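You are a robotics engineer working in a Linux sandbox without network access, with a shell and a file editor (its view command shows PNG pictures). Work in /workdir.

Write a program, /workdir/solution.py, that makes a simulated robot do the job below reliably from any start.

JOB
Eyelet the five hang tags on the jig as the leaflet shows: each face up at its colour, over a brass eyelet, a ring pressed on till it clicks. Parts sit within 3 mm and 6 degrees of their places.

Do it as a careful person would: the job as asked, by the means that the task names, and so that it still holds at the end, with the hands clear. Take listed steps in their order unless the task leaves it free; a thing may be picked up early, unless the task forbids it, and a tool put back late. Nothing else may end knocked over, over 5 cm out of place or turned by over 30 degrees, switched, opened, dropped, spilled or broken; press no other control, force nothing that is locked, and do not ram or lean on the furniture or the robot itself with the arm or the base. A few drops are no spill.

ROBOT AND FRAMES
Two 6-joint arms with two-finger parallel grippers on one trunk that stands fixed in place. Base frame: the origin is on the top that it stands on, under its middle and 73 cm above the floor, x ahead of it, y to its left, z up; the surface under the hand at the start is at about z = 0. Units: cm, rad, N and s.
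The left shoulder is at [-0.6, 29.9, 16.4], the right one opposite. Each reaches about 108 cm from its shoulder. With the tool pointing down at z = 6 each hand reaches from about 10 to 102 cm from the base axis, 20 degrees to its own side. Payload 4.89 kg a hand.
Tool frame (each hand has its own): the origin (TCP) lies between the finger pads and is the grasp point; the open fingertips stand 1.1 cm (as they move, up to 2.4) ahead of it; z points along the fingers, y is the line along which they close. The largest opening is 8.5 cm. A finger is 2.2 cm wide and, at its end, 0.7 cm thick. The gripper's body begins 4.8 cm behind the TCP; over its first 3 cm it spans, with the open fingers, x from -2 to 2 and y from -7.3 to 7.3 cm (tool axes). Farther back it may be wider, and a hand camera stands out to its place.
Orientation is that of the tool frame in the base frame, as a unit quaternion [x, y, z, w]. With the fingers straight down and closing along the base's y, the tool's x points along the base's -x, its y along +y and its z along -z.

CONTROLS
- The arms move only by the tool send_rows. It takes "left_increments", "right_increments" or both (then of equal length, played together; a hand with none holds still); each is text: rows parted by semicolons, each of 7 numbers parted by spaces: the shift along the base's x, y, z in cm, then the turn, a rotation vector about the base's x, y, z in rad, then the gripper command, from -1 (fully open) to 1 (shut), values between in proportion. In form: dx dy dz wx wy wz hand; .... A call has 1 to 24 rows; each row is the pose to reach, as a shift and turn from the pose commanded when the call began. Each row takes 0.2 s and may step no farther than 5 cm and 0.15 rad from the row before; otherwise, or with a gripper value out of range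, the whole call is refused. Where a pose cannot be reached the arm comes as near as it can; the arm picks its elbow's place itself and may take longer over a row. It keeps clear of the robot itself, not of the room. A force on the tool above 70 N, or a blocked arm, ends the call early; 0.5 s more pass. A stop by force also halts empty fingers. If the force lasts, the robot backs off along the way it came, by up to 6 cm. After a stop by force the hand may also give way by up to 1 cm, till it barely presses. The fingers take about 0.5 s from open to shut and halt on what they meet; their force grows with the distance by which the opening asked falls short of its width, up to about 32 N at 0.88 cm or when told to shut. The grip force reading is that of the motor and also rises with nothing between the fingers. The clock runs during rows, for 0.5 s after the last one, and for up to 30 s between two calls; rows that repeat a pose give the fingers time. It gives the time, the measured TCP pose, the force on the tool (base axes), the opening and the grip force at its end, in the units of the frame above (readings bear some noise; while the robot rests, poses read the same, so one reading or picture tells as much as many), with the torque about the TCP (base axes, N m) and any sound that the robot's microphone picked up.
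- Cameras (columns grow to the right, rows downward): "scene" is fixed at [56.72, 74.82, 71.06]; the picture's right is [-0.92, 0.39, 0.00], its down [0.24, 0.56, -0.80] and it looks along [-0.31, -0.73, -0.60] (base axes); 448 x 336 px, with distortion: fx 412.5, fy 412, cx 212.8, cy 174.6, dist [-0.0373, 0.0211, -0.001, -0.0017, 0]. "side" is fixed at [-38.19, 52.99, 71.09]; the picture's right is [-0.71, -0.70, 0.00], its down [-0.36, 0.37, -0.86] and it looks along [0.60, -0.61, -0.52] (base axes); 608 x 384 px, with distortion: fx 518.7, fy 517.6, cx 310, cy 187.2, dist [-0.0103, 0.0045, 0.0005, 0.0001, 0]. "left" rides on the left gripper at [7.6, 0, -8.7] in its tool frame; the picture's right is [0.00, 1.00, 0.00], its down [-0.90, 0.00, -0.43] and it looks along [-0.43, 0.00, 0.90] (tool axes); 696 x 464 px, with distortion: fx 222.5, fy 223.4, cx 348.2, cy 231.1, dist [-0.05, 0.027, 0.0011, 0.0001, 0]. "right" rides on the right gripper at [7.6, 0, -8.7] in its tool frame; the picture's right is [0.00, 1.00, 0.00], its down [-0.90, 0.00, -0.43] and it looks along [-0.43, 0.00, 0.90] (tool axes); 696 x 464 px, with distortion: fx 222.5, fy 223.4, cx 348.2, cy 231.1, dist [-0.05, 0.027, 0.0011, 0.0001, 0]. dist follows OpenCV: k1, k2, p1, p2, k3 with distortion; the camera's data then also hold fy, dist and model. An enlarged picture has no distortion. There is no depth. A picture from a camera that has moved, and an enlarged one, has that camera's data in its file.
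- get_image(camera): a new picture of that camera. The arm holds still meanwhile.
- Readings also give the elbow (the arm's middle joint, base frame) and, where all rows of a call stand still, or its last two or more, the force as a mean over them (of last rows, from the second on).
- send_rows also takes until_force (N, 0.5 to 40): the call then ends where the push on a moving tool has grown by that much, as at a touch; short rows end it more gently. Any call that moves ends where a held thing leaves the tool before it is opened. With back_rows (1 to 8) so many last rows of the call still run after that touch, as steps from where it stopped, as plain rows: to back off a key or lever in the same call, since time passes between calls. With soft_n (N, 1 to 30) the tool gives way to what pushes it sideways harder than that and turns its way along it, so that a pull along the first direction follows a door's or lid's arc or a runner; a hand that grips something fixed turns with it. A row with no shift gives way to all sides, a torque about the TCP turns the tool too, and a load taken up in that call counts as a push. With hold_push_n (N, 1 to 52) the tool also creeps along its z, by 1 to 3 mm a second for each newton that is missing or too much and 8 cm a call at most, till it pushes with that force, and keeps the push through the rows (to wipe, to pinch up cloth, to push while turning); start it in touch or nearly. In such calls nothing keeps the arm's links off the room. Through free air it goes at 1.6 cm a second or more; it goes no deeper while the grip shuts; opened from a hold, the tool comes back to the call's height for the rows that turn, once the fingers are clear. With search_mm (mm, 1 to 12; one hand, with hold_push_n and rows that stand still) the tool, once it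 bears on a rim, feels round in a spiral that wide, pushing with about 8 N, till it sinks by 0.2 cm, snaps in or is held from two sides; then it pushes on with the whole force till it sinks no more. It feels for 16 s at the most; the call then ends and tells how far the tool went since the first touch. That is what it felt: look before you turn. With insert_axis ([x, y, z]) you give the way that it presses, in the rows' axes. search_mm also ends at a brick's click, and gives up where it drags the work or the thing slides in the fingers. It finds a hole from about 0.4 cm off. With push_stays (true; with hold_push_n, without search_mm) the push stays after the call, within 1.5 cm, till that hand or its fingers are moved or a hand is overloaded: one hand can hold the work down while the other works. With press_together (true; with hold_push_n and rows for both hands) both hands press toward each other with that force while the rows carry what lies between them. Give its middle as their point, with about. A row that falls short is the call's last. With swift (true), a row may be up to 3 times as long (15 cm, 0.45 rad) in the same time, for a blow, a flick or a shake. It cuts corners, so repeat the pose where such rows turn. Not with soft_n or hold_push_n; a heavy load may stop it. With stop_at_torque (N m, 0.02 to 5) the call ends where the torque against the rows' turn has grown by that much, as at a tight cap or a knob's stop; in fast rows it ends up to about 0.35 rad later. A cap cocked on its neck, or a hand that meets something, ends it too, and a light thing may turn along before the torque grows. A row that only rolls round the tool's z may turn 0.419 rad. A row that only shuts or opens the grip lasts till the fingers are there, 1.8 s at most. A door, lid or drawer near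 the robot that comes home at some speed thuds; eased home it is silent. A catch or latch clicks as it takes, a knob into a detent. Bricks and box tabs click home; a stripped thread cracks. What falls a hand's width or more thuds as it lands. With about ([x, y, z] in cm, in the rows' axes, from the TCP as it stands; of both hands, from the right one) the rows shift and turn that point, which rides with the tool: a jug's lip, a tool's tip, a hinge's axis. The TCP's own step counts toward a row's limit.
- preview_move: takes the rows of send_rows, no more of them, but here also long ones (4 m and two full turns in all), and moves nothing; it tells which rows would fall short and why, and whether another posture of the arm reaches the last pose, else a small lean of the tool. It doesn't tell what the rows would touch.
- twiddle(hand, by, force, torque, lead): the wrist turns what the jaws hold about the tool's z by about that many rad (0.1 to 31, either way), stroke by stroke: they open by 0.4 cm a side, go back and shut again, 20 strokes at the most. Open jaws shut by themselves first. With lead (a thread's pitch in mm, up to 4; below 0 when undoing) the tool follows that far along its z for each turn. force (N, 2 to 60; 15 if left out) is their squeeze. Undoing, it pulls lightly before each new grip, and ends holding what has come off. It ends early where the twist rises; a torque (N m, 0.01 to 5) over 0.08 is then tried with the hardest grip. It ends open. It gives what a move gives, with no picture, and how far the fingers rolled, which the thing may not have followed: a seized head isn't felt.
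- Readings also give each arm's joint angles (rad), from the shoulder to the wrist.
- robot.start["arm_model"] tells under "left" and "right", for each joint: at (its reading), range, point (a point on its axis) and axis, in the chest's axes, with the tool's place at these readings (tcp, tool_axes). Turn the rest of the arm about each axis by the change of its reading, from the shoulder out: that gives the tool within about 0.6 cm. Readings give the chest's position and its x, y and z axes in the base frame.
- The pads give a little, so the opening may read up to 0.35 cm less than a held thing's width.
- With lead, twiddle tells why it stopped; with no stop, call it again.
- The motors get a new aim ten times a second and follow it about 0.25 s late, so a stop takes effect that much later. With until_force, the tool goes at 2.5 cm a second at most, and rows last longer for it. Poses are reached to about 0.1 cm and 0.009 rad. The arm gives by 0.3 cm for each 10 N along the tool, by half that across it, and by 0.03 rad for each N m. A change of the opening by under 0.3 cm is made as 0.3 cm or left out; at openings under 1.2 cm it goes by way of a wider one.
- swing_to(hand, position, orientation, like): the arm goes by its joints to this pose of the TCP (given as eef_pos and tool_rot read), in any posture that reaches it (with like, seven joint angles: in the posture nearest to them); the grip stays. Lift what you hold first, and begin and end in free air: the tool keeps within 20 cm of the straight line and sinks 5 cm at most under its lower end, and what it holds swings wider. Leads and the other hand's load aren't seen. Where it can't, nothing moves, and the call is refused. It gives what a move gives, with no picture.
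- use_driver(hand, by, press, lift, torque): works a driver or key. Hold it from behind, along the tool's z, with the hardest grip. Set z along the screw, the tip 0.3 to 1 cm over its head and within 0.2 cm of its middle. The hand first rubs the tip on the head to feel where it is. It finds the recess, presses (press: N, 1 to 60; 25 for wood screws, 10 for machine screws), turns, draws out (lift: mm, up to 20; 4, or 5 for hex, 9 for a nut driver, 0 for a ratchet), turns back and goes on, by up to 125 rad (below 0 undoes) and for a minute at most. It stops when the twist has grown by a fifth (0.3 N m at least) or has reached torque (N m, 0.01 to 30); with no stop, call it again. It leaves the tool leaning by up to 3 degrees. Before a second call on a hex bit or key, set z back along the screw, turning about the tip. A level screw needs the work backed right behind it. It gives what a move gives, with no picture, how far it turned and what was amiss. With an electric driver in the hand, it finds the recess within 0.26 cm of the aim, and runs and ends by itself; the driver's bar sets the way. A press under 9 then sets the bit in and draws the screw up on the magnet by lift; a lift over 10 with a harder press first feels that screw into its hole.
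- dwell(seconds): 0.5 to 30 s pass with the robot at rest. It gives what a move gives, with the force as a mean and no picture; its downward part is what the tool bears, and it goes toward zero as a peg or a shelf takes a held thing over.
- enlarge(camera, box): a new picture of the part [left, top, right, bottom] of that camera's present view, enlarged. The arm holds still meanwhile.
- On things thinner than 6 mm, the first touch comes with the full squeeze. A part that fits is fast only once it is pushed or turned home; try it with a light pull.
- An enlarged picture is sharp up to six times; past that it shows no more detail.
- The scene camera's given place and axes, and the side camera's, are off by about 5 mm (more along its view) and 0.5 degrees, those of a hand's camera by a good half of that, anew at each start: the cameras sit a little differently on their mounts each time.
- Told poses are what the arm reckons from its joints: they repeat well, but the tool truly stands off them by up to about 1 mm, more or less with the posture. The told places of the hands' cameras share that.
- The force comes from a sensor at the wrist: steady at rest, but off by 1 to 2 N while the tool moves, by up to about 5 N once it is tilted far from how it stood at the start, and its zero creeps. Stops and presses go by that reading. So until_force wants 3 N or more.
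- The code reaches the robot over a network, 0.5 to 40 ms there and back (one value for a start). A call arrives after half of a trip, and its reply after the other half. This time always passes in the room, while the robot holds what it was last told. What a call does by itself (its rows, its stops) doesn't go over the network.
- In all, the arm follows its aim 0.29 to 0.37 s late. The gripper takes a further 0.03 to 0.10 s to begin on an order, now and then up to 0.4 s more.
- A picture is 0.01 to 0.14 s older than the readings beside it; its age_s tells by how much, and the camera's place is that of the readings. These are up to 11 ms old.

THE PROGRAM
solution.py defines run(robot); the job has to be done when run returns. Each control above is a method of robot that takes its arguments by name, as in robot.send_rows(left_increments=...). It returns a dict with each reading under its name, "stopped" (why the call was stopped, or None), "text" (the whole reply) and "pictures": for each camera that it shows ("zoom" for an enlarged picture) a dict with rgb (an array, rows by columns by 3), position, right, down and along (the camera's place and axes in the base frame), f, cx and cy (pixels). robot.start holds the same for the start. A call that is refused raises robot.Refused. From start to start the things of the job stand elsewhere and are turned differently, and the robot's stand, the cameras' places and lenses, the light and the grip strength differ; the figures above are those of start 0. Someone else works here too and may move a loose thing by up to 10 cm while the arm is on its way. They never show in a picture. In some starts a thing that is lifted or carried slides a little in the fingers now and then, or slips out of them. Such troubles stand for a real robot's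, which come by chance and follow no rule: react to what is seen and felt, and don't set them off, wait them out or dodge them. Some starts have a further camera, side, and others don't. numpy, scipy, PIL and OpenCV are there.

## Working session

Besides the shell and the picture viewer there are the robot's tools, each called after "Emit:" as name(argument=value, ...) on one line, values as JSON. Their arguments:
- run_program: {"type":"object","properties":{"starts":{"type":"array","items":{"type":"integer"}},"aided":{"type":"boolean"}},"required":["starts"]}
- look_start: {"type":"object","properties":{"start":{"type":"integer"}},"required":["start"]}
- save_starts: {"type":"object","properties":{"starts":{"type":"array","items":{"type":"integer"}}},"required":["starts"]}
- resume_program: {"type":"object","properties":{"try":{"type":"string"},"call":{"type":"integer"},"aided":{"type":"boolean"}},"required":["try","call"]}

Start 0 reads:
t: 0.0
left_eef_pos: [56.11, -0.4, 32.57]
left_tool_rot: [0.0, 1.0, 0.0, 0.0]
left_force: [0.0, 0.0, 0.0]
left_ft_torque: [0.0, 0.0, 0.0]
left_width: 8.51
left_grasp_force: 0.1
left_joint angles: [0.497, 0.361, 0.0, 1.192, 1.555, 1.571, 0.496]
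left_elbow: [18.89, 34.21, 56.11]
right_eef_pos: [59.83, -51.95, 29.3]
right_tool_rot: [0.0, 1.0, 0.0, 0.0]
right_force: [0.0, 0.0, 0.0]
right_ft_torque: [0.0, 0.0, 0.0]
right_width: 8.51
right_grasp_force: 0.1
right_joint angles: [-0.429, 0.099, 0.0, 1.604, 1.703, 1.571, -0.429]
right_elbow: [10.08, -43.09, 58.69]
chest position: [0.0, -0.01, 16.4]
chest axes: [[1.0, -0.0002, 0.0], [0.0002, 1.0, 0.0], [0.0, 0.0, 1.0]]
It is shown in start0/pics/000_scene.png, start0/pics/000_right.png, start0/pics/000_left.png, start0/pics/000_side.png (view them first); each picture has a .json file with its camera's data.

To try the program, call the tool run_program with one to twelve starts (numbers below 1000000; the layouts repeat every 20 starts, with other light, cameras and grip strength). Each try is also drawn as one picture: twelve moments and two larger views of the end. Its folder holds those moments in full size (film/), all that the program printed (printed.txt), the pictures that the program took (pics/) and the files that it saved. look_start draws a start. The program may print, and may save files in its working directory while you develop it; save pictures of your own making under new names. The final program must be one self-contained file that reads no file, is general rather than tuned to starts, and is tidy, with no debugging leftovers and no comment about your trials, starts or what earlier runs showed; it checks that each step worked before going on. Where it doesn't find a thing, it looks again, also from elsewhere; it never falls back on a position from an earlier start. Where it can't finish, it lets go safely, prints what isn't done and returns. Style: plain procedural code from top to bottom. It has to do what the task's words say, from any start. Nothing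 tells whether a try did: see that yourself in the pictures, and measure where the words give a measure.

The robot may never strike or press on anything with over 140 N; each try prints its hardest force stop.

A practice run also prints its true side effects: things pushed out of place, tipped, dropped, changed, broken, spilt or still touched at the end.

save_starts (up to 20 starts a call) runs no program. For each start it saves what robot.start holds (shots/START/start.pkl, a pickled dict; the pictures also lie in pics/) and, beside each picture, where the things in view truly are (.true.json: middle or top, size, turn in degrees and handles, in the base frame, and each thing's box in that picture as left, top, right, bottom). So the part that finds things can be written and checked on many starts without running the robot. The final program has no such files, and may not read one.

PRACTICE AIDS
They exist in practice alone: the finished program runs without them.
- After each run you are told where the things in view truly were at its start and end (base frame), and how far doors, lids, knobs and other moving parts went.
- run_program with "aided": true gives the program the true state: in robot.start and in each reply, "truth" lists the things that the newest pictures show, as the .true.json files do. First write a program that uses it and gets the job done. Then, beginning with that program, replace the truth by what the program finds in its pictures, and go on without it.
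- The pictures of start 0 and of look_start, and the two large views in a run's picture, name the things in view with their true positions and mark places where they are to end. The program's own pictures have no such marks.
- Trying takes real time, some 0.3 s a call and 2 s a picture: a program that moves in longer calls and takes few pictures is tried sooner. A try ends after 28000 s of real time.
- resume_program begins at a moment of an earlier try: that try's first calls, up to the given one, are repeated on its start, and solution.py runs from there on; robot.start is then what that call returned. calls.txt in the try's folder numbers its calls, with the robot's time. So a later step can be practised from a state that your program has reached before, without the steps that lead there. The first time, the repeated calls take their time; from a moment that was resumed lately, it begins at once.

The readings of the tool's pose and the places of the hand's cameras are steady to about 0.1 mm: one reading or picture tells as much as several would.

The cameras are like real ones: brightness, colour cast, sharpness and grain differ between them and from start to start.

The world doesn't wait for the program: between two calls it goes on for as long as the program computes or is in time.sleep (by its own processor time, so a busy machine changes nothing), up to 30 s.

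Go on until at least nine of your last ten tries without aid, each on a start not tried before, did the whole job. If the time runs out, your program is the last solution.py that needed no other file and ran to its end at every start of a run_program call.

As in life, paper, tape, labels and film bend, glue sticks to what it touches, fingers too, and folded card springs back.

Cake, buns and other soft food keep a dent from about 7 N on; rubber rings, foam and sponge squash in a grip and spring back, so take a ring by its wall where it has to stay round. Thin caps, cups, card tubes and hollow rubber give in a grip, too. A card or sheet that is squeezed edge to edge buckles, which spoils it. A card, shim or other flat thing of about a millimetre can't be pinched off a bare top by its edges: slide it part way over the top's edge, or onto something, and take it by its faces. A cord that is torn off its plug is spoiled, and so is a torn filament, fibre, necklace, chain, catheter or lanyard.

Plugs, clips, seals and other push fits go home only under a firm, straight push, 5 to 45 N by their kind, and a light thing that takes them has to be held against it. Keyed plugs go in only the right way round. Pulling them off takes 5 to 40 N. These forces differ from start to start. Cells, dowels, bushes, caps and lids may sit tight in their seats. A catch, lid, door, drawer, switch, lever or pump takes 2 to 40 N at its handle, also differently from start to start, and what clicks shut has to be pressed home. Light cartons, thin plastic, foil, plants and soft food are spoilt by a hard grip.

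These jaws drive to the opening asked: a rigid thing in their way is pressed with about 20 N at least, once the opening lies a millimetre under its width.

```bash
cd /workdir; ls -laR . | head -60; for f in start0/pics/*.json; do echo $f; cat $f; echo; done; nproc; free -g; python3 -V; pip list 2>/dev/null
```

```text
.:
total 16
drwxr-xr-x  4 agent agent 4096 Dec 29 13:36 .
drwxr-xr-x 22 root  root  4096 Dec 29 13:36 ..
drwxr-xr-x  2 agent agent 4096 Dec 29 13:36 pics
drwxr-xr-x  3 agent agent 4096 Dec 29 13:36 start0

./pics:
total 8
drwxr-xr-x 2 agent agent 4096 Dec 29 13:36 .
drwxr-xr-x 4 agent agent 4096 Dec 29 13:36 ..

./start0:
total 12
drwxr-xr-x 3 agent agent 4096 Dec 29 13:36 .
drwxr-xr-x 4 agent agent 4096 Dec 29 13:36 ..
drwxr-xr-x 2 agent agent 4096 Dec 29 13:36 pics

./start0/pics:
total 1340
drwxr-xr-x 2 agent agent   4096 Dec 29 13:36 .
drwxr-xr-x 3 agent agent   4096 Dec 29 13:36 ..
-rw-r--r-- 1 agent agent    263 Jan  1  1970 000_left.json
-rw-r--r-- 1 agent agent 393917 Jan  1  1970 000_left.png
-rw-r--r-- 1 agent agent    268 Jan  1  1970 000_right.json
-rw-r--r-- 1 agent agent 381372 Jan  1  1970 000_right.png
-rw-r--r-- 1 agent agent    274 Jan  1  1970 000_scene.json
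-rw-r--r-- 1 agent agent 228468 Jan  1  1970 000_scene.png
-rw-r--r-- 1 agent agent    275 Jan  1  1970 000_side.json
-rw-r--r-- 1 agent agent 335416 Jan  1  1970 000_side.png
start0/pics/000_left.json
{"position": [48.49, -0.37, 41.22], "right": [0.0007, 1.0, 0.0], "down": [0.902, -0.0007, 0.4315], "along": [0.4315, -0.0003, -0.902], "f": 222.5, "cx": 348.2, "cy": 231.1, "fy": 223.4, "dist": [-0.05, 0.027, 0.0011, 0.0001, 0], "model": "radial", "age_s": 0.028}
start0/pics/000_right.json
{"position": [52.23, -51.96, 38.04], "right": [0.0003, 1.0, 0.0008], "down": [0.9025, -0.0007, 0.4307], "along": [0.4307, 0.0006, -0.9025], "f": 222.5, "cx": 348.2, "cy": 231.1, "fy": 223.4, "dist": [-0.05, 0.027, 0.0011, 0.0001, 0], "model": "radial", "age_s": 0.047}
start0/pics/000_scene.json
{"position": [56.72, 74.82, 71.06], "right": [-0.9188, 0.3947, 0.0], "down": [0.2386, 0.5555, -0.7966], "along": [-0.3144, -0.7319, -0.6046], "f": 412.5, "cx": 212.8, "cy": 174.6, "fy": 412.0, "dist": [-0.0373, 0.0211, -0.001, -0.0017, 0], "model": "radial", "age_s": 0.107}
start0/pics/000_side.json
{"position": [-38.19, 52.99, 71.09], "right": [-0.7107, -0.7035, 0.0], "down": [-0.3647, 0.3685, -0.8551], "along": [0.6016, -0.6077, -0.5185], "f": 518.7, "cx": 310.0, "cy": 187.2, "fy": 517.6, "dist": [-0.0103, 0.0045, 0.0005, 0.0001, 0], "model": "radial", "age_s": 0.076}
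2
               total        used        free      shared  buff/cache   available
Mem:               3           0           3           0           0           3
Swap:              0           0           0
Python 3.13.15
```

View /workdir/start0/pics/000_scene.png

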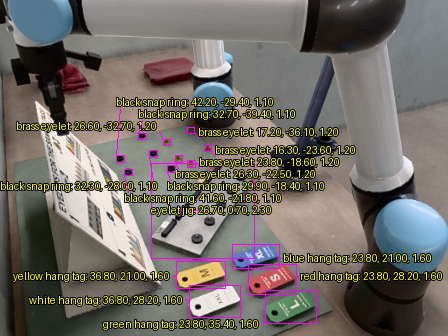

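View /workdir/start0/pics/000_right.png

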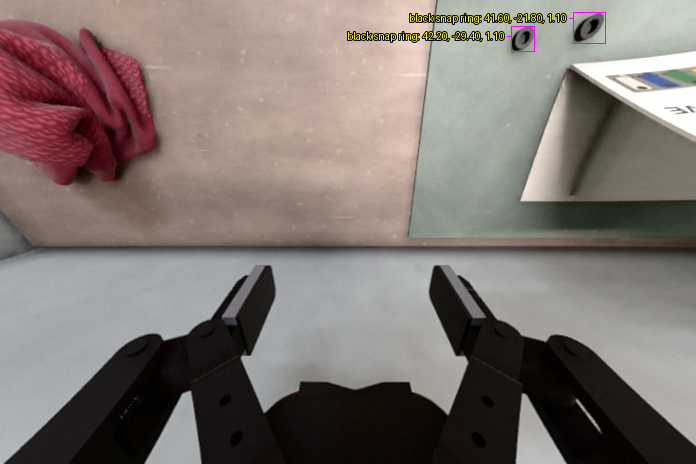

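View /workdir/start0/pics/000_left.png

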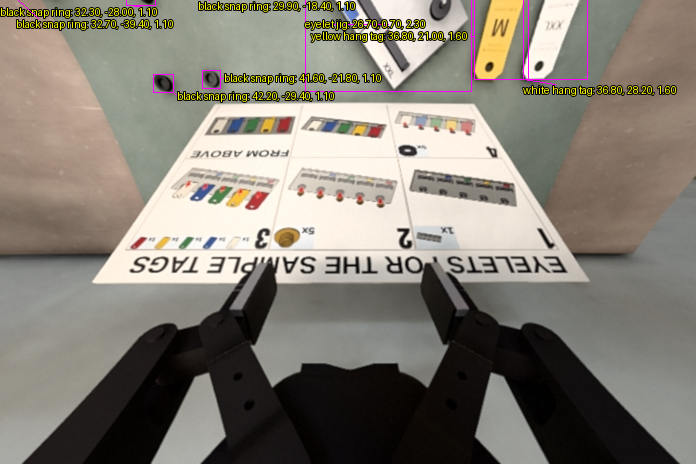

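View /workdir/start0/pics/000_side.png

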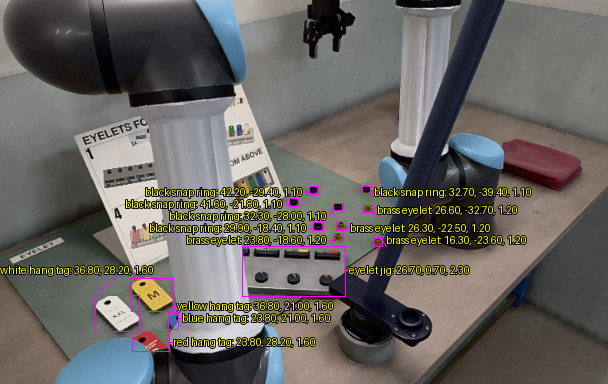

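Emit:
save_starts(starts=[0,1,2,3,4,5,6,7,8,9,10,11,12,13,14,15,16,17,18,19])

```text
shots/0: start.pkl, pics/000_scene.true.json, pics/000_right.true.json, pics/000_left.true.json, pics/000_side.true.json
shots/1: start.pkl, pics/000_scene.true.json, pics/000_right.true.json, pics/000_left.true.json, pics/000_side.true.json
shots/2: start.pkl, pics/000_scene.true.json, pics/000_right.true.json, pics/000_left.true.json, pics/000_side.true.json
shots/3: start.pkl, pics/000_scene.true.json, pics/000_right.true.json, pics/000_left.true.json, pics/000_side.true.json
shots/4: start.pkl, pics/000_scene.true.json, pics/000_right.true.json, pics/000_left.true.json, pics/000_side.true.json
shots/5: start.pkl, pics/000_scene.true.json, pics/000_right.true.json, pics/000_left.true.json, pics/000_side.true.json
shots/6: start.pkl, pics/000_scene.true.json, pics/000_right.true.json, pics/000_left.true.json, pics/000_side.true.json
shots/7: start.pkl, pics/000_scene.true.json, pics/000_right.true.json, pics/000_left.true.json, pics/000_side.true.json
shots/8: start.pkl, pics/000_scene.true.json, pics/000_right.true.json, pics/000_left.true.json, pics/000_side.true.json
shots/9: start.pkl, pics/000_scene.true.json, pics/000_right.true.json, pics/000_left.true.json, pics/000_side.true.json
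shots/10: start.pkl, pics/000_scene.true.json, pics/000_right.true.json, pics/000_left.true.json, pics/000_side.true.json
shots/11: start.pkl, pics/000_scene.true.json, pics/000_right.true.json, pics/000_left.true.json, pics/000_side.true.json
shots/12: start.pkl, pics/000_scene.true.json, pics/000_right.true.json, pics/000_left.true.json, pics/000_side.true.json
shots/13: start.pkl, pics/000_scene.true.json, pics/000_right.true.json, pics/000_left.true.json, pics/000_side.true.json
shots/14: start.pkl, pics/000_scene.true.json, pics/000_right.true.json, pics/000_left.true.json, pics/000_side.true.json
shots/15: start.pkl, pics/000_scene.true.json, pics/000_right.true.json, pics/000_left.true.json, pics/000_side.true.json
shots/16: start.pkl, pics/000_scene.true.json, pics/000_right.true.json, pics/000_left.true.json, pics/000_side.true.json
shots/17: start.pkl, pics/000_scene.true.json, pics/000_right.true.json, pics/000_left.true.json, pics/000_side.true.json
shots/18: start.pkl, pics/000_scene.true.json, pics/000_right.true.json, pics/000_left.true.json, pics/000_side.true.json
shots/19: start.pkl, pics/000_scene.true.json, pics/000_right.true.json, pics/000_left.true.json, pics/000_side.true.json
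```

```bash
cd /workdir; ls shots/0 shots/0/pics; for f in shots/0/pics/*.true.json; do echo $f; cat $f; echo; done; python3 -c "
import pickle
d=pickle.load(open('shots/0/start.pkl','rb'))
for k,v in d.items():
    if k=='pictures':
        for c,p in v.items(): print(c,{a:(b.shape if a=='rgb' else b) for a,b in p.items()})
    else: print(k,repr(v))
"; python3 -c "
import numpy, scipy, PIL, cv2; print(numpy.__version__, scipy.__version__, PIL.__version__, cv2.__version__)
import importlib.metadata as m
print([ (d.name,d.version) for d in m.distributions()])"
```

```text
shots/0:
pics
start.pkl

shots/0/pics:
000_left.json
000_left.png
000_left.true.json
000_right.json
000_right.png
000_right.true.json
000_scene.json
000_scene.png
000_scene.true.json
000_side.json
000_side.png
000_side.true.json
shots/0/pics/000_left.true.json
{"time_s": 0.0, "things": [{"name": "eyelet jig", "centre": [26.7, 0.7, 2.3], "size": [33.0, 12.8, 3.3], "yaw": 41.0, "tilt": 0, "foot_top_z": [0.6, 3.9], "box": [305, -47, 471, 91]}, {"name": "brass eyelet", "centre": [23.8, -18.6, 1.2], "size": [2.2, 2.1, 1.2], "yaw": 43.0, "tilt": 0, "foot_top_z": [0.6, 1.8]}, {"name": "red hang tag", "centre": [23.8, 28.2, 1.6], "size": [4.2, 9.8, 0.2], "yaw": -87.0, "tilt": 0, "foot_top_z": [1.5, 1.7]}, {"name": "brass eyelet", "centre": [16.3, -23.6, 1.2], "size": [2.2, 2.1, 1.2], "yaw": 29.0, "tilt": 0, "foot_top_z": [0.6, 1.8]}, {"name": "yellow hang tag", "centre": [36.8, 21.0, 1.6], "size": [4.2, 9.8, 0.2], "yaw": -92.0, "tilt": 0, "foot_top_z": [1.5, 1.7], "box": [474, -15, 528, 79]}, {"name": "brass eyelet", "centre": [17.2, -36.1, 1.2], "size": [2.2, 2.1, 1.2], "yaw": 40.0, "tilt": 0, "foot_top_z": [0.6, 1.8]}, {"name": "green hang tag", "centre": [23.8, 35.4, 1.6], "size": [4.2, 9.8, 0.2], "yaw": -88.0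, "tilt": 0, "foot_top_z": [1.5, 1.7]}, {"name": "brass eyelet", "centre": [26.3, -22.5, 1.2], "size": [2.2, 2.1, 1.2], "yaw": -90.0, "tilt": 0, "foot_top_z": [0.6, 1.8]}, {"name": "blue hang tag", "centre": [23.8, 21.0, 1.6], "size": [4.2, 9.8, 0.2], "yaw": -93.0, "tilt": 0, "foot_top_z": [1.5, 1.7]}, {"name": "brass eyelet", "centre": [26.6, -32.7, 1.2], "size": [2.2, 2.1, 1.2], "yaw": -49.0, "tilt": 0, "foot_top_z": [0.6, 1.8]}, {"name": "white hang tag", "centre": [36.8, 28.2, 1.6], "size": [4.2, 9.8, 0.2], "yaw": -89.0, "tilt": 0, "foot_top_z": [1.5, 1.7], "box": [523, -22, 587, 79]}, {"name": "black snap ring", "centre": [29.9, -18.4, 1.1], "size": [2.2, 2.1, 0.9], "yaw": 82.0, "tilt": 0, "foot_top_z": [0.6, 1.5], "box": [198, -49, 221, -17]}, {"name": "black snap ring", "centre": [32.3, -28.0, 1.1], "size": [2.2, 2.1, 0.9], "yaw": -90.0, "tilt": 0, "foot_top_z": [0.6, 1.5], "box": [126, -27, 155, 5]}, {"name": "black snap ring", "centre": [32.7, -39.4, 1.1], "size": [2.2, 2.1, 0.9], "yaw": -7.0, "tilt": 0, "foot_top_z": [0.6, 1.5], "box": [16, -42, 60, -2]}, {"name": "black snap ring", "centre": [41.6, -21.8, 1.1], "size": [2.2, 2.1, 0.9], "yaw": -16.0, "tilt": 0, "foot_top_z": [0.6, 1.5], "box": [202, 70, 220, 88]}, {"name": "black snap ring", "centre": [42.2, -29.4, 1.1], "size": [2.2, 2.1, 0.9], "yaw": -73.0, "tilt": 0, "foot_top_z": [0.6, 1.5], "box": [153, 74, 173, 92]}]}
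shots/0/pics/000_right.true.json
{"time_s": 0.0, "things": [{"name": "eyelet jig", "centre": [26.7, 0.7, 2.3], "size": [33.0, 12.8, 3.3], "yaw": 41.0, "tilt": 0, "foot_top_z": [0.6, 3.9]}, {"name": "brass eyelet", "centre": [23.8, -18.6, 1.2], "size": [2.2, 2.1, 1.2], "yaw": 43.0, "tilt": 0, "foot_top_z": [0.6, 1.8]}, {"name": "red hang tag", "centre": [23.8, 28.2, 1.6], "size": [4.2, 9.8, 0.2], "yaw": -87.0, "tilt": 0, "foot_top_z": [1.5, 1.7]}, {"name": "brass eyelet", "centre": [16.3, -23.6, 1.2], "size": [2.2, 2.1, 1.2], "yaw": 29.0, "tilt": 0, "foot_top_z": [0.6, 1.8]}, {"name": "yellow hang tag", "centre": [36.8, 21.0, 1.6], "size": [4.2, 9.8, 0.2], "yaw": -92.0, "tilt": 0, "foot_top_z": [1.5, 1.7]}, {"name": "brass eyelet", "centre": [17.2, -36.1, 1.2], "size": [2.2, 2.1, 1.2], "yaw": 40.0, "tilt": 0, "foot_top_z": [0.6, 1.8]}, {"name": "green hang tag", "centre": [23.8, 35.4, 1.6], "size": [4.2, 9.8, 0.2], "yaw": -88.0, "tilt": 0, "foot_top_z": [1.5, 1.7]}, {"name": "brass eyelet", "centre": [26.3, -22.5, 1.2], "size": [2.2, 2.1, 1.2], "yaw": -90.0, "tilt": 0, "foot_top_z": [0.6, 1.8]}, {"name": "blue hang tag", "centre": [23.8, 21.0, 1.6], "size": [4.2, 9.8, 0.2], "yaw": -93.0, "tilt": 0, "foot_top_z": [1.5, 1.7]}, {"name": "brass eyelet", "centre": [26.6, -32.7, 1.2], "size": [2.2, 2.1, 1.2], "yaw": -49.0, "tilt": 0, "foot_top_z": [0.6, 1.8]}, {"name": "white hang tag", "centre": [36.8, 28.2, 1.6], "size": [4.2, 9.8, 0.2], "yaw": -89.0, "tilt": 0, "foot_top_z": [1.5, 1.7]}, {"name": "black snap ring", "centre": [29.9, -18.4, 1.1], "size": [2.2, 2.1, 0.9], "yaw": 82.0, "tilt": 0, "foot_top_z": [0.6, 1.5]}, {"name": "black snap ring", "centre": [32.3, -28.0, 1.1], "size": [2.2, 2.1, 0.9], "yaw": -90.0, "tilt": 0, "foot_top_z": [0.6, 1.5]}, {"name": "black snap ring",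 "centre": [32.7, -39.4, 1.1], "size": [2.2, 2.1, 0.9], "yaw": -7.0, "tilt": 0, "foot_top_z": [0.6, 1.5]}, {"name": "black snap ring", "centre": [41.6, -21.8, 1.1], "size": [2.2, 2.1, 0.9], "yaw": -16.0, "tilt": 0, "foot_top_z": [0.6, 1.5], "box": [573, 12, 605, 43]}, {"name": "black snap ring", "centre": [42.2, -29.4, 1.1], "size": [2.2, 2.1, 0.9], "yaw": -73.0, "tilt": 0, "foot_top_z": [0.6, 1.5], "box": [511, 26, 534, 51]}]}
shots/0/pics/000_scene.true.json
{"time_s": 0.0, "things": [{"name": "eyelet jig", "centre": [26.7, 0.7, 2.3], "size": [33.0, 12.8, 3.3], "yaw": 41.0, "tilt": 0, "foot_top_z": [0.6, 3.9], "box": [151, 163, 254, 258]}, {"name": "brass eyelet", "centre": [23.8, -18.6, 1.2], "size": [2.2, 2.1, 1.2], "yaw": 43.0, "tilt": 0, "foot_top_z": [0.6, 1.8], "box": [187, 160, 195, 167]}, {"name": "red hang tag", "centre": [23.8, 28.2, 1.6], "size": [4.2, 9.8, 0.2], "yaw": -87.0, "tilt": 0, "foot_top_z": [1.5, 1.7], "box": [248, 264, 296, 294]}, {"name": "brass eyelet", "centre": [16.3, -23.6, 1.2], "size": [2.2, 2.1, 1.2], "yaw": 29.0, "tilt": 0, "foot_top_z": [0.6, 1.8], "box": [204, 145, 211, 151]}, {"name": "yellow hang tag", "centre": [36.8, 21.0, 1.6], "size": [4.2, 9.8, 0.2], "yaw": -92.0, "tilt": 0, "foot_top_z": [1.5, 1.7], "box": [176, 261, 225, 288]}, {"name": "brass eyelet", "centre": [17.2, -36.1, 1.2], "size": [2.2, 2.1, 1.2], "yaw": 40.0, "tilt": 0, "foot_top_z": [0.6, 1.8], "box": [187, 127, 194, 133]}, {"name": "green hang tag", "centre": [23.8, 35.4, 1.6], "size": [4.2, 9.8, 0.2], "yaw": -88.0, "tilt": 0, "foot_top_z": [1.5, 1.7], "box": [265, 290, 316, 323]}, {"name": "brass eyelet", "centre": [26.3, -22.5, 1.2], "size": [2.2, 2.1, 1.2], "yaw": -90.0, "tilt": 0, "foot_top_z": [0.6, 1.8], "box": [175, 155, 182, 162]}, {"name": "blue hang tag",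 "centre": [23.8, 21.0, 1.6], "size": [4.2, 9.8, 0.2], "yaw": -93.0, "tilt": 0, "foot_top_z": [1.5, 1.7], "box": [232, 244, 279, 268]}, {"name": "brass eyelet", "centre": [26.6, -32.7, 1.2], "size": [2.2, 2.1, 1.2], "yaw": -49.0, "tilt": 0, "foot_top_z": [0.6, 1.8], "box": [163, 139, 170, 145]}, {"name": "white hang tag", "centre": [36.8, 28.2, 1.6], "size": [4.2, 9.8, 0.2], "yaw": -89.0, "tilt": 0, "foot_top_z": [1.5, 1.7], "box": [189, 285, 240, 317]}, {"name": "black snap ring", "centre": [29.9, -18.4, 1.1], "size": [2.2, 2.1, 0.9], "yaw": 82.0, "tilt": 0, "foot_top_z": [0.6, 1.5], "box": [167, 165, 175, 172]}, {"name": "black snap ring", "centre": [32.3, -28.0, 1.1], "size": [2.2, 2.1, 0.9], "yaw": -90.0, "tilt": 0, "foot_top_z": [0.6, 1.5], "box": [149, 150, 157, 157]}, {"name": "black snap ring", "centre": [32.7, -39.4, 1.1], "size": [2.2, 2.1, 0.9], "yaw": -7.0, "tilt": 0, "foot_top_z": [0.6, 1.5], "box": [138, 133, 146, 139]}, {"name": "black snap ring", "centre": [41.6, -21.8, 1.1], "size": [2.2, 2.1, 0.9], "yaw": -16.0, "tilt": 0, "foot_top_z": [0.6, 1.5], "box": [124, 169, 132, 175]}, {"name": "black snap ring", "centre": [42.2, -29.4, 1.1], "size": [2.2, 2.1, 0.9], "yaw": -73.0, "tilt": 0, "foot_top_z": [0.6, 1.5], "box": [116, 155, 124, 162]}]}
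shots/0/pics/000_side.true.json
{"time_s": 0.0, "things": [{"name": "eyelet jig", "centre": [26.7, 0.7, 2.3], "size": [33.0, 12.8, 3.3], "yaw": 41.0, "tilt": 0, "foot_top_z": [0.6, 3.9], "box": [242, 246, 345, 296]}, {"name": "brass eyelet", "centre": [23.8, -18.6, 1.2], "size": [2.2, 2.1, 1.2], "yaw": 43.0, "tilt": 0, "foot_top_z": [0.6, 1.8], "box": [333, 233, 343, 241]}, {"name": "red hang tag", "centre": [23.8, 28.2, 1.6], "size": [4.2, 9.8, 0.2], "yaw": -87.0, "tilt": 0, "foot_top_z": [1.5, 1.7], "box": [132, 331, 169, 351]}, {"name": "brass eyelet", "centre": [16.3, -23.6, 1.2], "size": [2.2, 2.1, 1.2], "yaw": 29.0, "tilt": 0, "foot_top_z": [0.6, 1.8], "box": [373, 238, 382, 246]}, {"name": "yellow hang tag", "centre": [36.8, 21.0, 1.6], "size": [4.2, 9.8, 0.2], "yaw": -92.0, "tilt": 0, "foot_top_z": [1.5, 1.7], "box": [131, 278, 173, 311]}, {"name": "brass eyelet", "centre": [17.2, -36.1, 1.2], "size": [2.2, 2.1, 1.2], "yaw": 40.0, "tilt": 0, "foot_top_z": [0.6, 1.8]}, {"name": "green hang tag", "centre": [23.8, 35.4, 1.6], "size": [4.2, 9.8, 0.2], "yaw": -88.0, "tilt": 0, "foot_top_z": [1.5, 1.7]}, {"name": "brass eyelet", "centre": [26.3, -22.5, 1.2], "size": [2.2, 2.1, 1.2], "yaw": -90.0, "tilt": 0, "foot_top_z": [0.6, 1.8], "box": [336, 221, 346, 230]}, {"name": "blue hang tag", "centre": [23.8, 21.0, 1.6], "size": [4.2, 9.8, 0.2], "yaw": -93.0, "tilt": 0, "foot_top_z": [1.5, 1.7], "box": [168, 312, 178, 329]}, {"name": "brass eyelet", "centre": [26.6, -32.7, 1.2], "size": [2.2, 2.1, 1.2], "yaw": -49.0, "tilt": 0, "foot_top_z": [0.6, 1.8], "box": [363, 205, 373, 212]}, {"name": "white hang tag", "centre": [36.8, 28.2, 1.6], "size": [4.2, 9.8, 0.2], "yaw": -89.0, "tilt": 0, "foot_top_z": [1.5, 1.7], "box": [95, 295, 139, 331]}, {"name": "black snap ring", "centre":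 [29.9, -18.4, 1.1], "size": [2.2, 2.1, 0.9], "yaw": 82.0, "tilt": 0, "foot_top_z": [0.6, 1.5], "box": [313, 222, 323, 230]}, {"name": "black snap ring", "centre": [32.3, -28.0, 1.1], "size": [2.2, 2.1, 0.9], "yaw": -90.0, "tilt": 0, "foot_top_z": [0.6, 1.5], "box": [333, 203, 343, 210]}, {"name": "black snap ring", "centre": [32.7, -39.4, 1.1], "size": [2.2, 2.1, 0.9], "yaw": -7.0, "tilt": 0, "foot_top_z": [0.6, 1.5], "box": [362, 186, 370, 193]}, {"name": "black snap ring", "centre": [41.6, -21.8, 1.1], "size": [2.2, 2.1, 0.9], "yaw": -16.0, "tilt": 0, "foot_top_z": [0.6, 1.5], "box": [289, 198, 298, 206]}, {"name": "black snap ring", "centre": [42.2, -29.4, 1.1], "size": [2.2, 2.1, 0.9], "yaw": -73.0, "tilt": 0, "foot_top_z": [0.6, 1.5], "box": [309, 186, 318, 194]}]}
stopped None
text 't: 0.0\nleft_eef_pos: [56.11, -0.4, 32.57]\nleft_tool_rot: [0.0, 1.0, 0.0, 0.0]\nleft_force: [0.0, 0.0, 0.0]\nleft_ft_torque: [0.0, 0.0, 0.0]\nleft_width: 8.51\nleft_grasp_force: 0.1\nleft_joint angles: [0.497, 0.361, 0.0, 1.192, 1.555, 1.571, 0.496]\nleft_elbow: [18.89, 34.21, 56.11]\nright_eef_pos: [59.83, -51.95, 29.3]\nright_tool_rot: [0.0, 1.0, 0.0, 0.0]\nright_force: [0.0, 0.0, 0.0]\nright_ft_torque: [0.0, 0.0, 0.0]\nright_width: 8.51\nright_grasp_force: 0.1\nright_joint angles: [-0.429, 0.099, 0.0, 1.604, 1.703, 1.571, -0.429]\nright_elbow: [10.08, -43.09, 58.69]\nchest position: [0.0, -0.01, 16.4]\nchest axes: [[1.0, -0.0002, 0.0], [0.0002, 1.0, 0.0], [0.0, 0.0, 1.0]]'
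t 0.0
left_eef_pos [56.11, -0.4, 32.57]
left_tool_rot [0.0, 1.0, 0.0, 0.0]
left_force [0.0, 0.0, 0.0]
left_ft_torque [0.0, 0.0, 0.0]
left_width 8.51
left_grasp_force 0.1
left_joint angles [0.497, 0.361, 0.0, 1.192, 1.555, 1.571, 0.496]
left_elbow [18.89, 34.21, 56.11]
right_eef_pos [59.83, -51.95, 29.3]
right_tool_rot [0.0, 1.0, 0.0, 0.0]
right_force [0.0, 0.0, 0.0]
right_ft_torque [0.0, 0.0, 0.0]
right_width 8.51
right_grasp_force 0.1
right_joint angles [-0.429, 0.099, 0.0, 1.604, 1.703, 1.571, -0.429]
right_elbow [10.08, -43.09, 58.69]
chest position [0.0, -0.01, 16.4]
chest axes [[1.0, -0.0002, 0.0], [0.0002, 1.0, 0.0], [0.0, 0.0, 1.0]]
scene {'position': array([56.72, 74.82, 71.06]), 'right': array([-0.9188,  0.3947,  0.    ]), 'down': array([ 0.2386,  0.5555, -0.7966]), 'along': array([-0.3144, -0.7319, -0.6046]), 'f': 412.5, 'cx': 212.8, 'cy': 174.6, 'fy': 412.0, 'dist': array([-0.0373,  0.0211, -0.001 , -0.0017,  0.    ]), 'model': 'radial', 'age_s': 0.107, 'rgb': (336, 448, 3)}
right {'position': array([ 52.23, -51.96,  38.04]), 'right': array([3.e-04, 1.e+00, 8.e-04]), 'down': array([ 9.025e-01, -7.000e-04,  4.307e-01]), 'along': array([ 4.307e-01,  6.000e-04, -9.025e-01]), 'f': 222.5, 'cx': 348.2, 'cy': 231.1, 'fy': 223.4, 'dist': array([-0.05  ,  0.027 ,  0.0011,  0.0001,  0.    ]), 'model': 'radial', 'age_s': 0.047, 'rgb': (464, 696, 3)}
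left {'position': array([48.49, -0.37, 41.22]), 'right': array([7.e-04, 1.e+00, 0.e+00]), 'down': array([ 9.020e-01, -7.000e-04,  4.315e-01]), 'along': array([ 4.315e-01, -3.000e-04, -9.020e-01]), 'f': 222.5, 'cx': 348.2, 'cy': 231.1, 'fy': 223.4, 'dist': array([-0.05  ,  0.027 ,  0.0011,  0.0001,  0.    ]), 'model': 'radial', 'age_s': 0.028, 'rgb': (464, 696, 3)}
side {'position': array([-38.19,  52.99,  71.09]), 'right': array([-0.7107, -0.7035,  0.    ]), 'down': array([-0.3647,  0.3685, -0.8551]), 'along': array([ 0.6016, -0.6077, -0.5185]), 'f': 518.7, 'cx': 310.0, 'cy': 187.2, 'fy': 517.6, 'dist': array([-0.0103,  0.0045,  0.0005,  0.0001,  0.    ]), 'model': 'radial', 'age_s': 0.076, 'rgb': (384, 608, 3)}
arm_model {'left': {'at': [0.49655, 0.36198, 0.0, 1.19293, 1.55579, 1.5708, 0.49602], 'range': [[-2.96706, 2.96706], [-1.65806, 1.95477], [0.0, 0.0], [0.03491, 2.86234], [-1.15192, 4.76475], [-2.96706, 2.96706], [-3.05433, 3.05433]], 'point': [[6.0, 42.0, 0.0], [-0.57, 29.87, 0.0], [-0.57, 29.87, 0.0], [18.9, 34.21, 39.75], [53.36, 15.54, 40.37], [47.31, 4.38, 40.37], [56.11, -0.39, 30.38]], 'axis': [[0.0, 0.0, -1.0], [0.4764, 0.8792, 0.0], [0.0, 0.0, 0.0], [0.4764, 0.8792, 0.0], [-0.4764, -0.8792, 0.0], [0.8792, -0.4764, 0.001], [-0.0008, 0.0005, 1.0]], 'slides': [False, False, False, False, False, False, False], 'tcp': [56.12, -0.4, 16.18], 'tool_axes': [[-1.0, 0.0006, -0.0008], [0.0006, 1.0, -0.0005], [0.0008, -0.0005, -1.0]]}, 'right': {'at': [-0.42987, 0.09983, 0.0, 1.60378, 1.70379, 1.57045, -0.42953], 'range': [[-2.96706, 2.96706], [-1.65806, 1.95477], [0.0, 0.0], [0.03491, 2.86234], [-1.15192, 4.76475], [-2.96706, 2.96706], [-3.05433, 3.05433]], 'point': [[6.0, -42.0, 0.0], [11.75, -29.46, 0.0], [11.75, -29.46, 0.0], [10.14, -43.13, 42.29], [45.46, -59.32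, 37.1], [50.76, -47.78, 37.1], [59.85, -51.94, 27.1]], 'axis': [[0.0, 0.0, 1.0], [0.4168, 0.909, 0.0], [0.0, 0.0, 0.0], [0.4168, 0.909, 0.0], [-0.4168, -0.909, 0.0], [-0.909, 0.4168, -0.0001], [0.0002, 0.0003, -1.0]], 'slides': [False, False, False, False, False, False, False], 'tcp': [59.85, -51.94, 12.89], 'tool_axes': [[-1.0, 0.0003, -0.0002], [0.0003, 1.0, 0.0003], [0.0002, 0.0003, -1.0]]}}
2.3.5 1.16.1 12.3.0 4.12.0
[('opencv-python-headless', '4.12.0.88'), ('PyOpenGL', '3.1.10'), ('scipy', '1.16.1'), ('pillow', '12.3.0'), ('fsspec', '2024.12.0'), ('numpy', '2.3.5'), ('absl-py', '2.2.2'), ('glfw', '2.10.0'), ('mujoco', '3.10.0'), ('etils', '1.12.0'), ('typing_extensions', '4.15.0'), ('importlib_resources', '6.4.4'), ('zipp', '3.21.0')]
```

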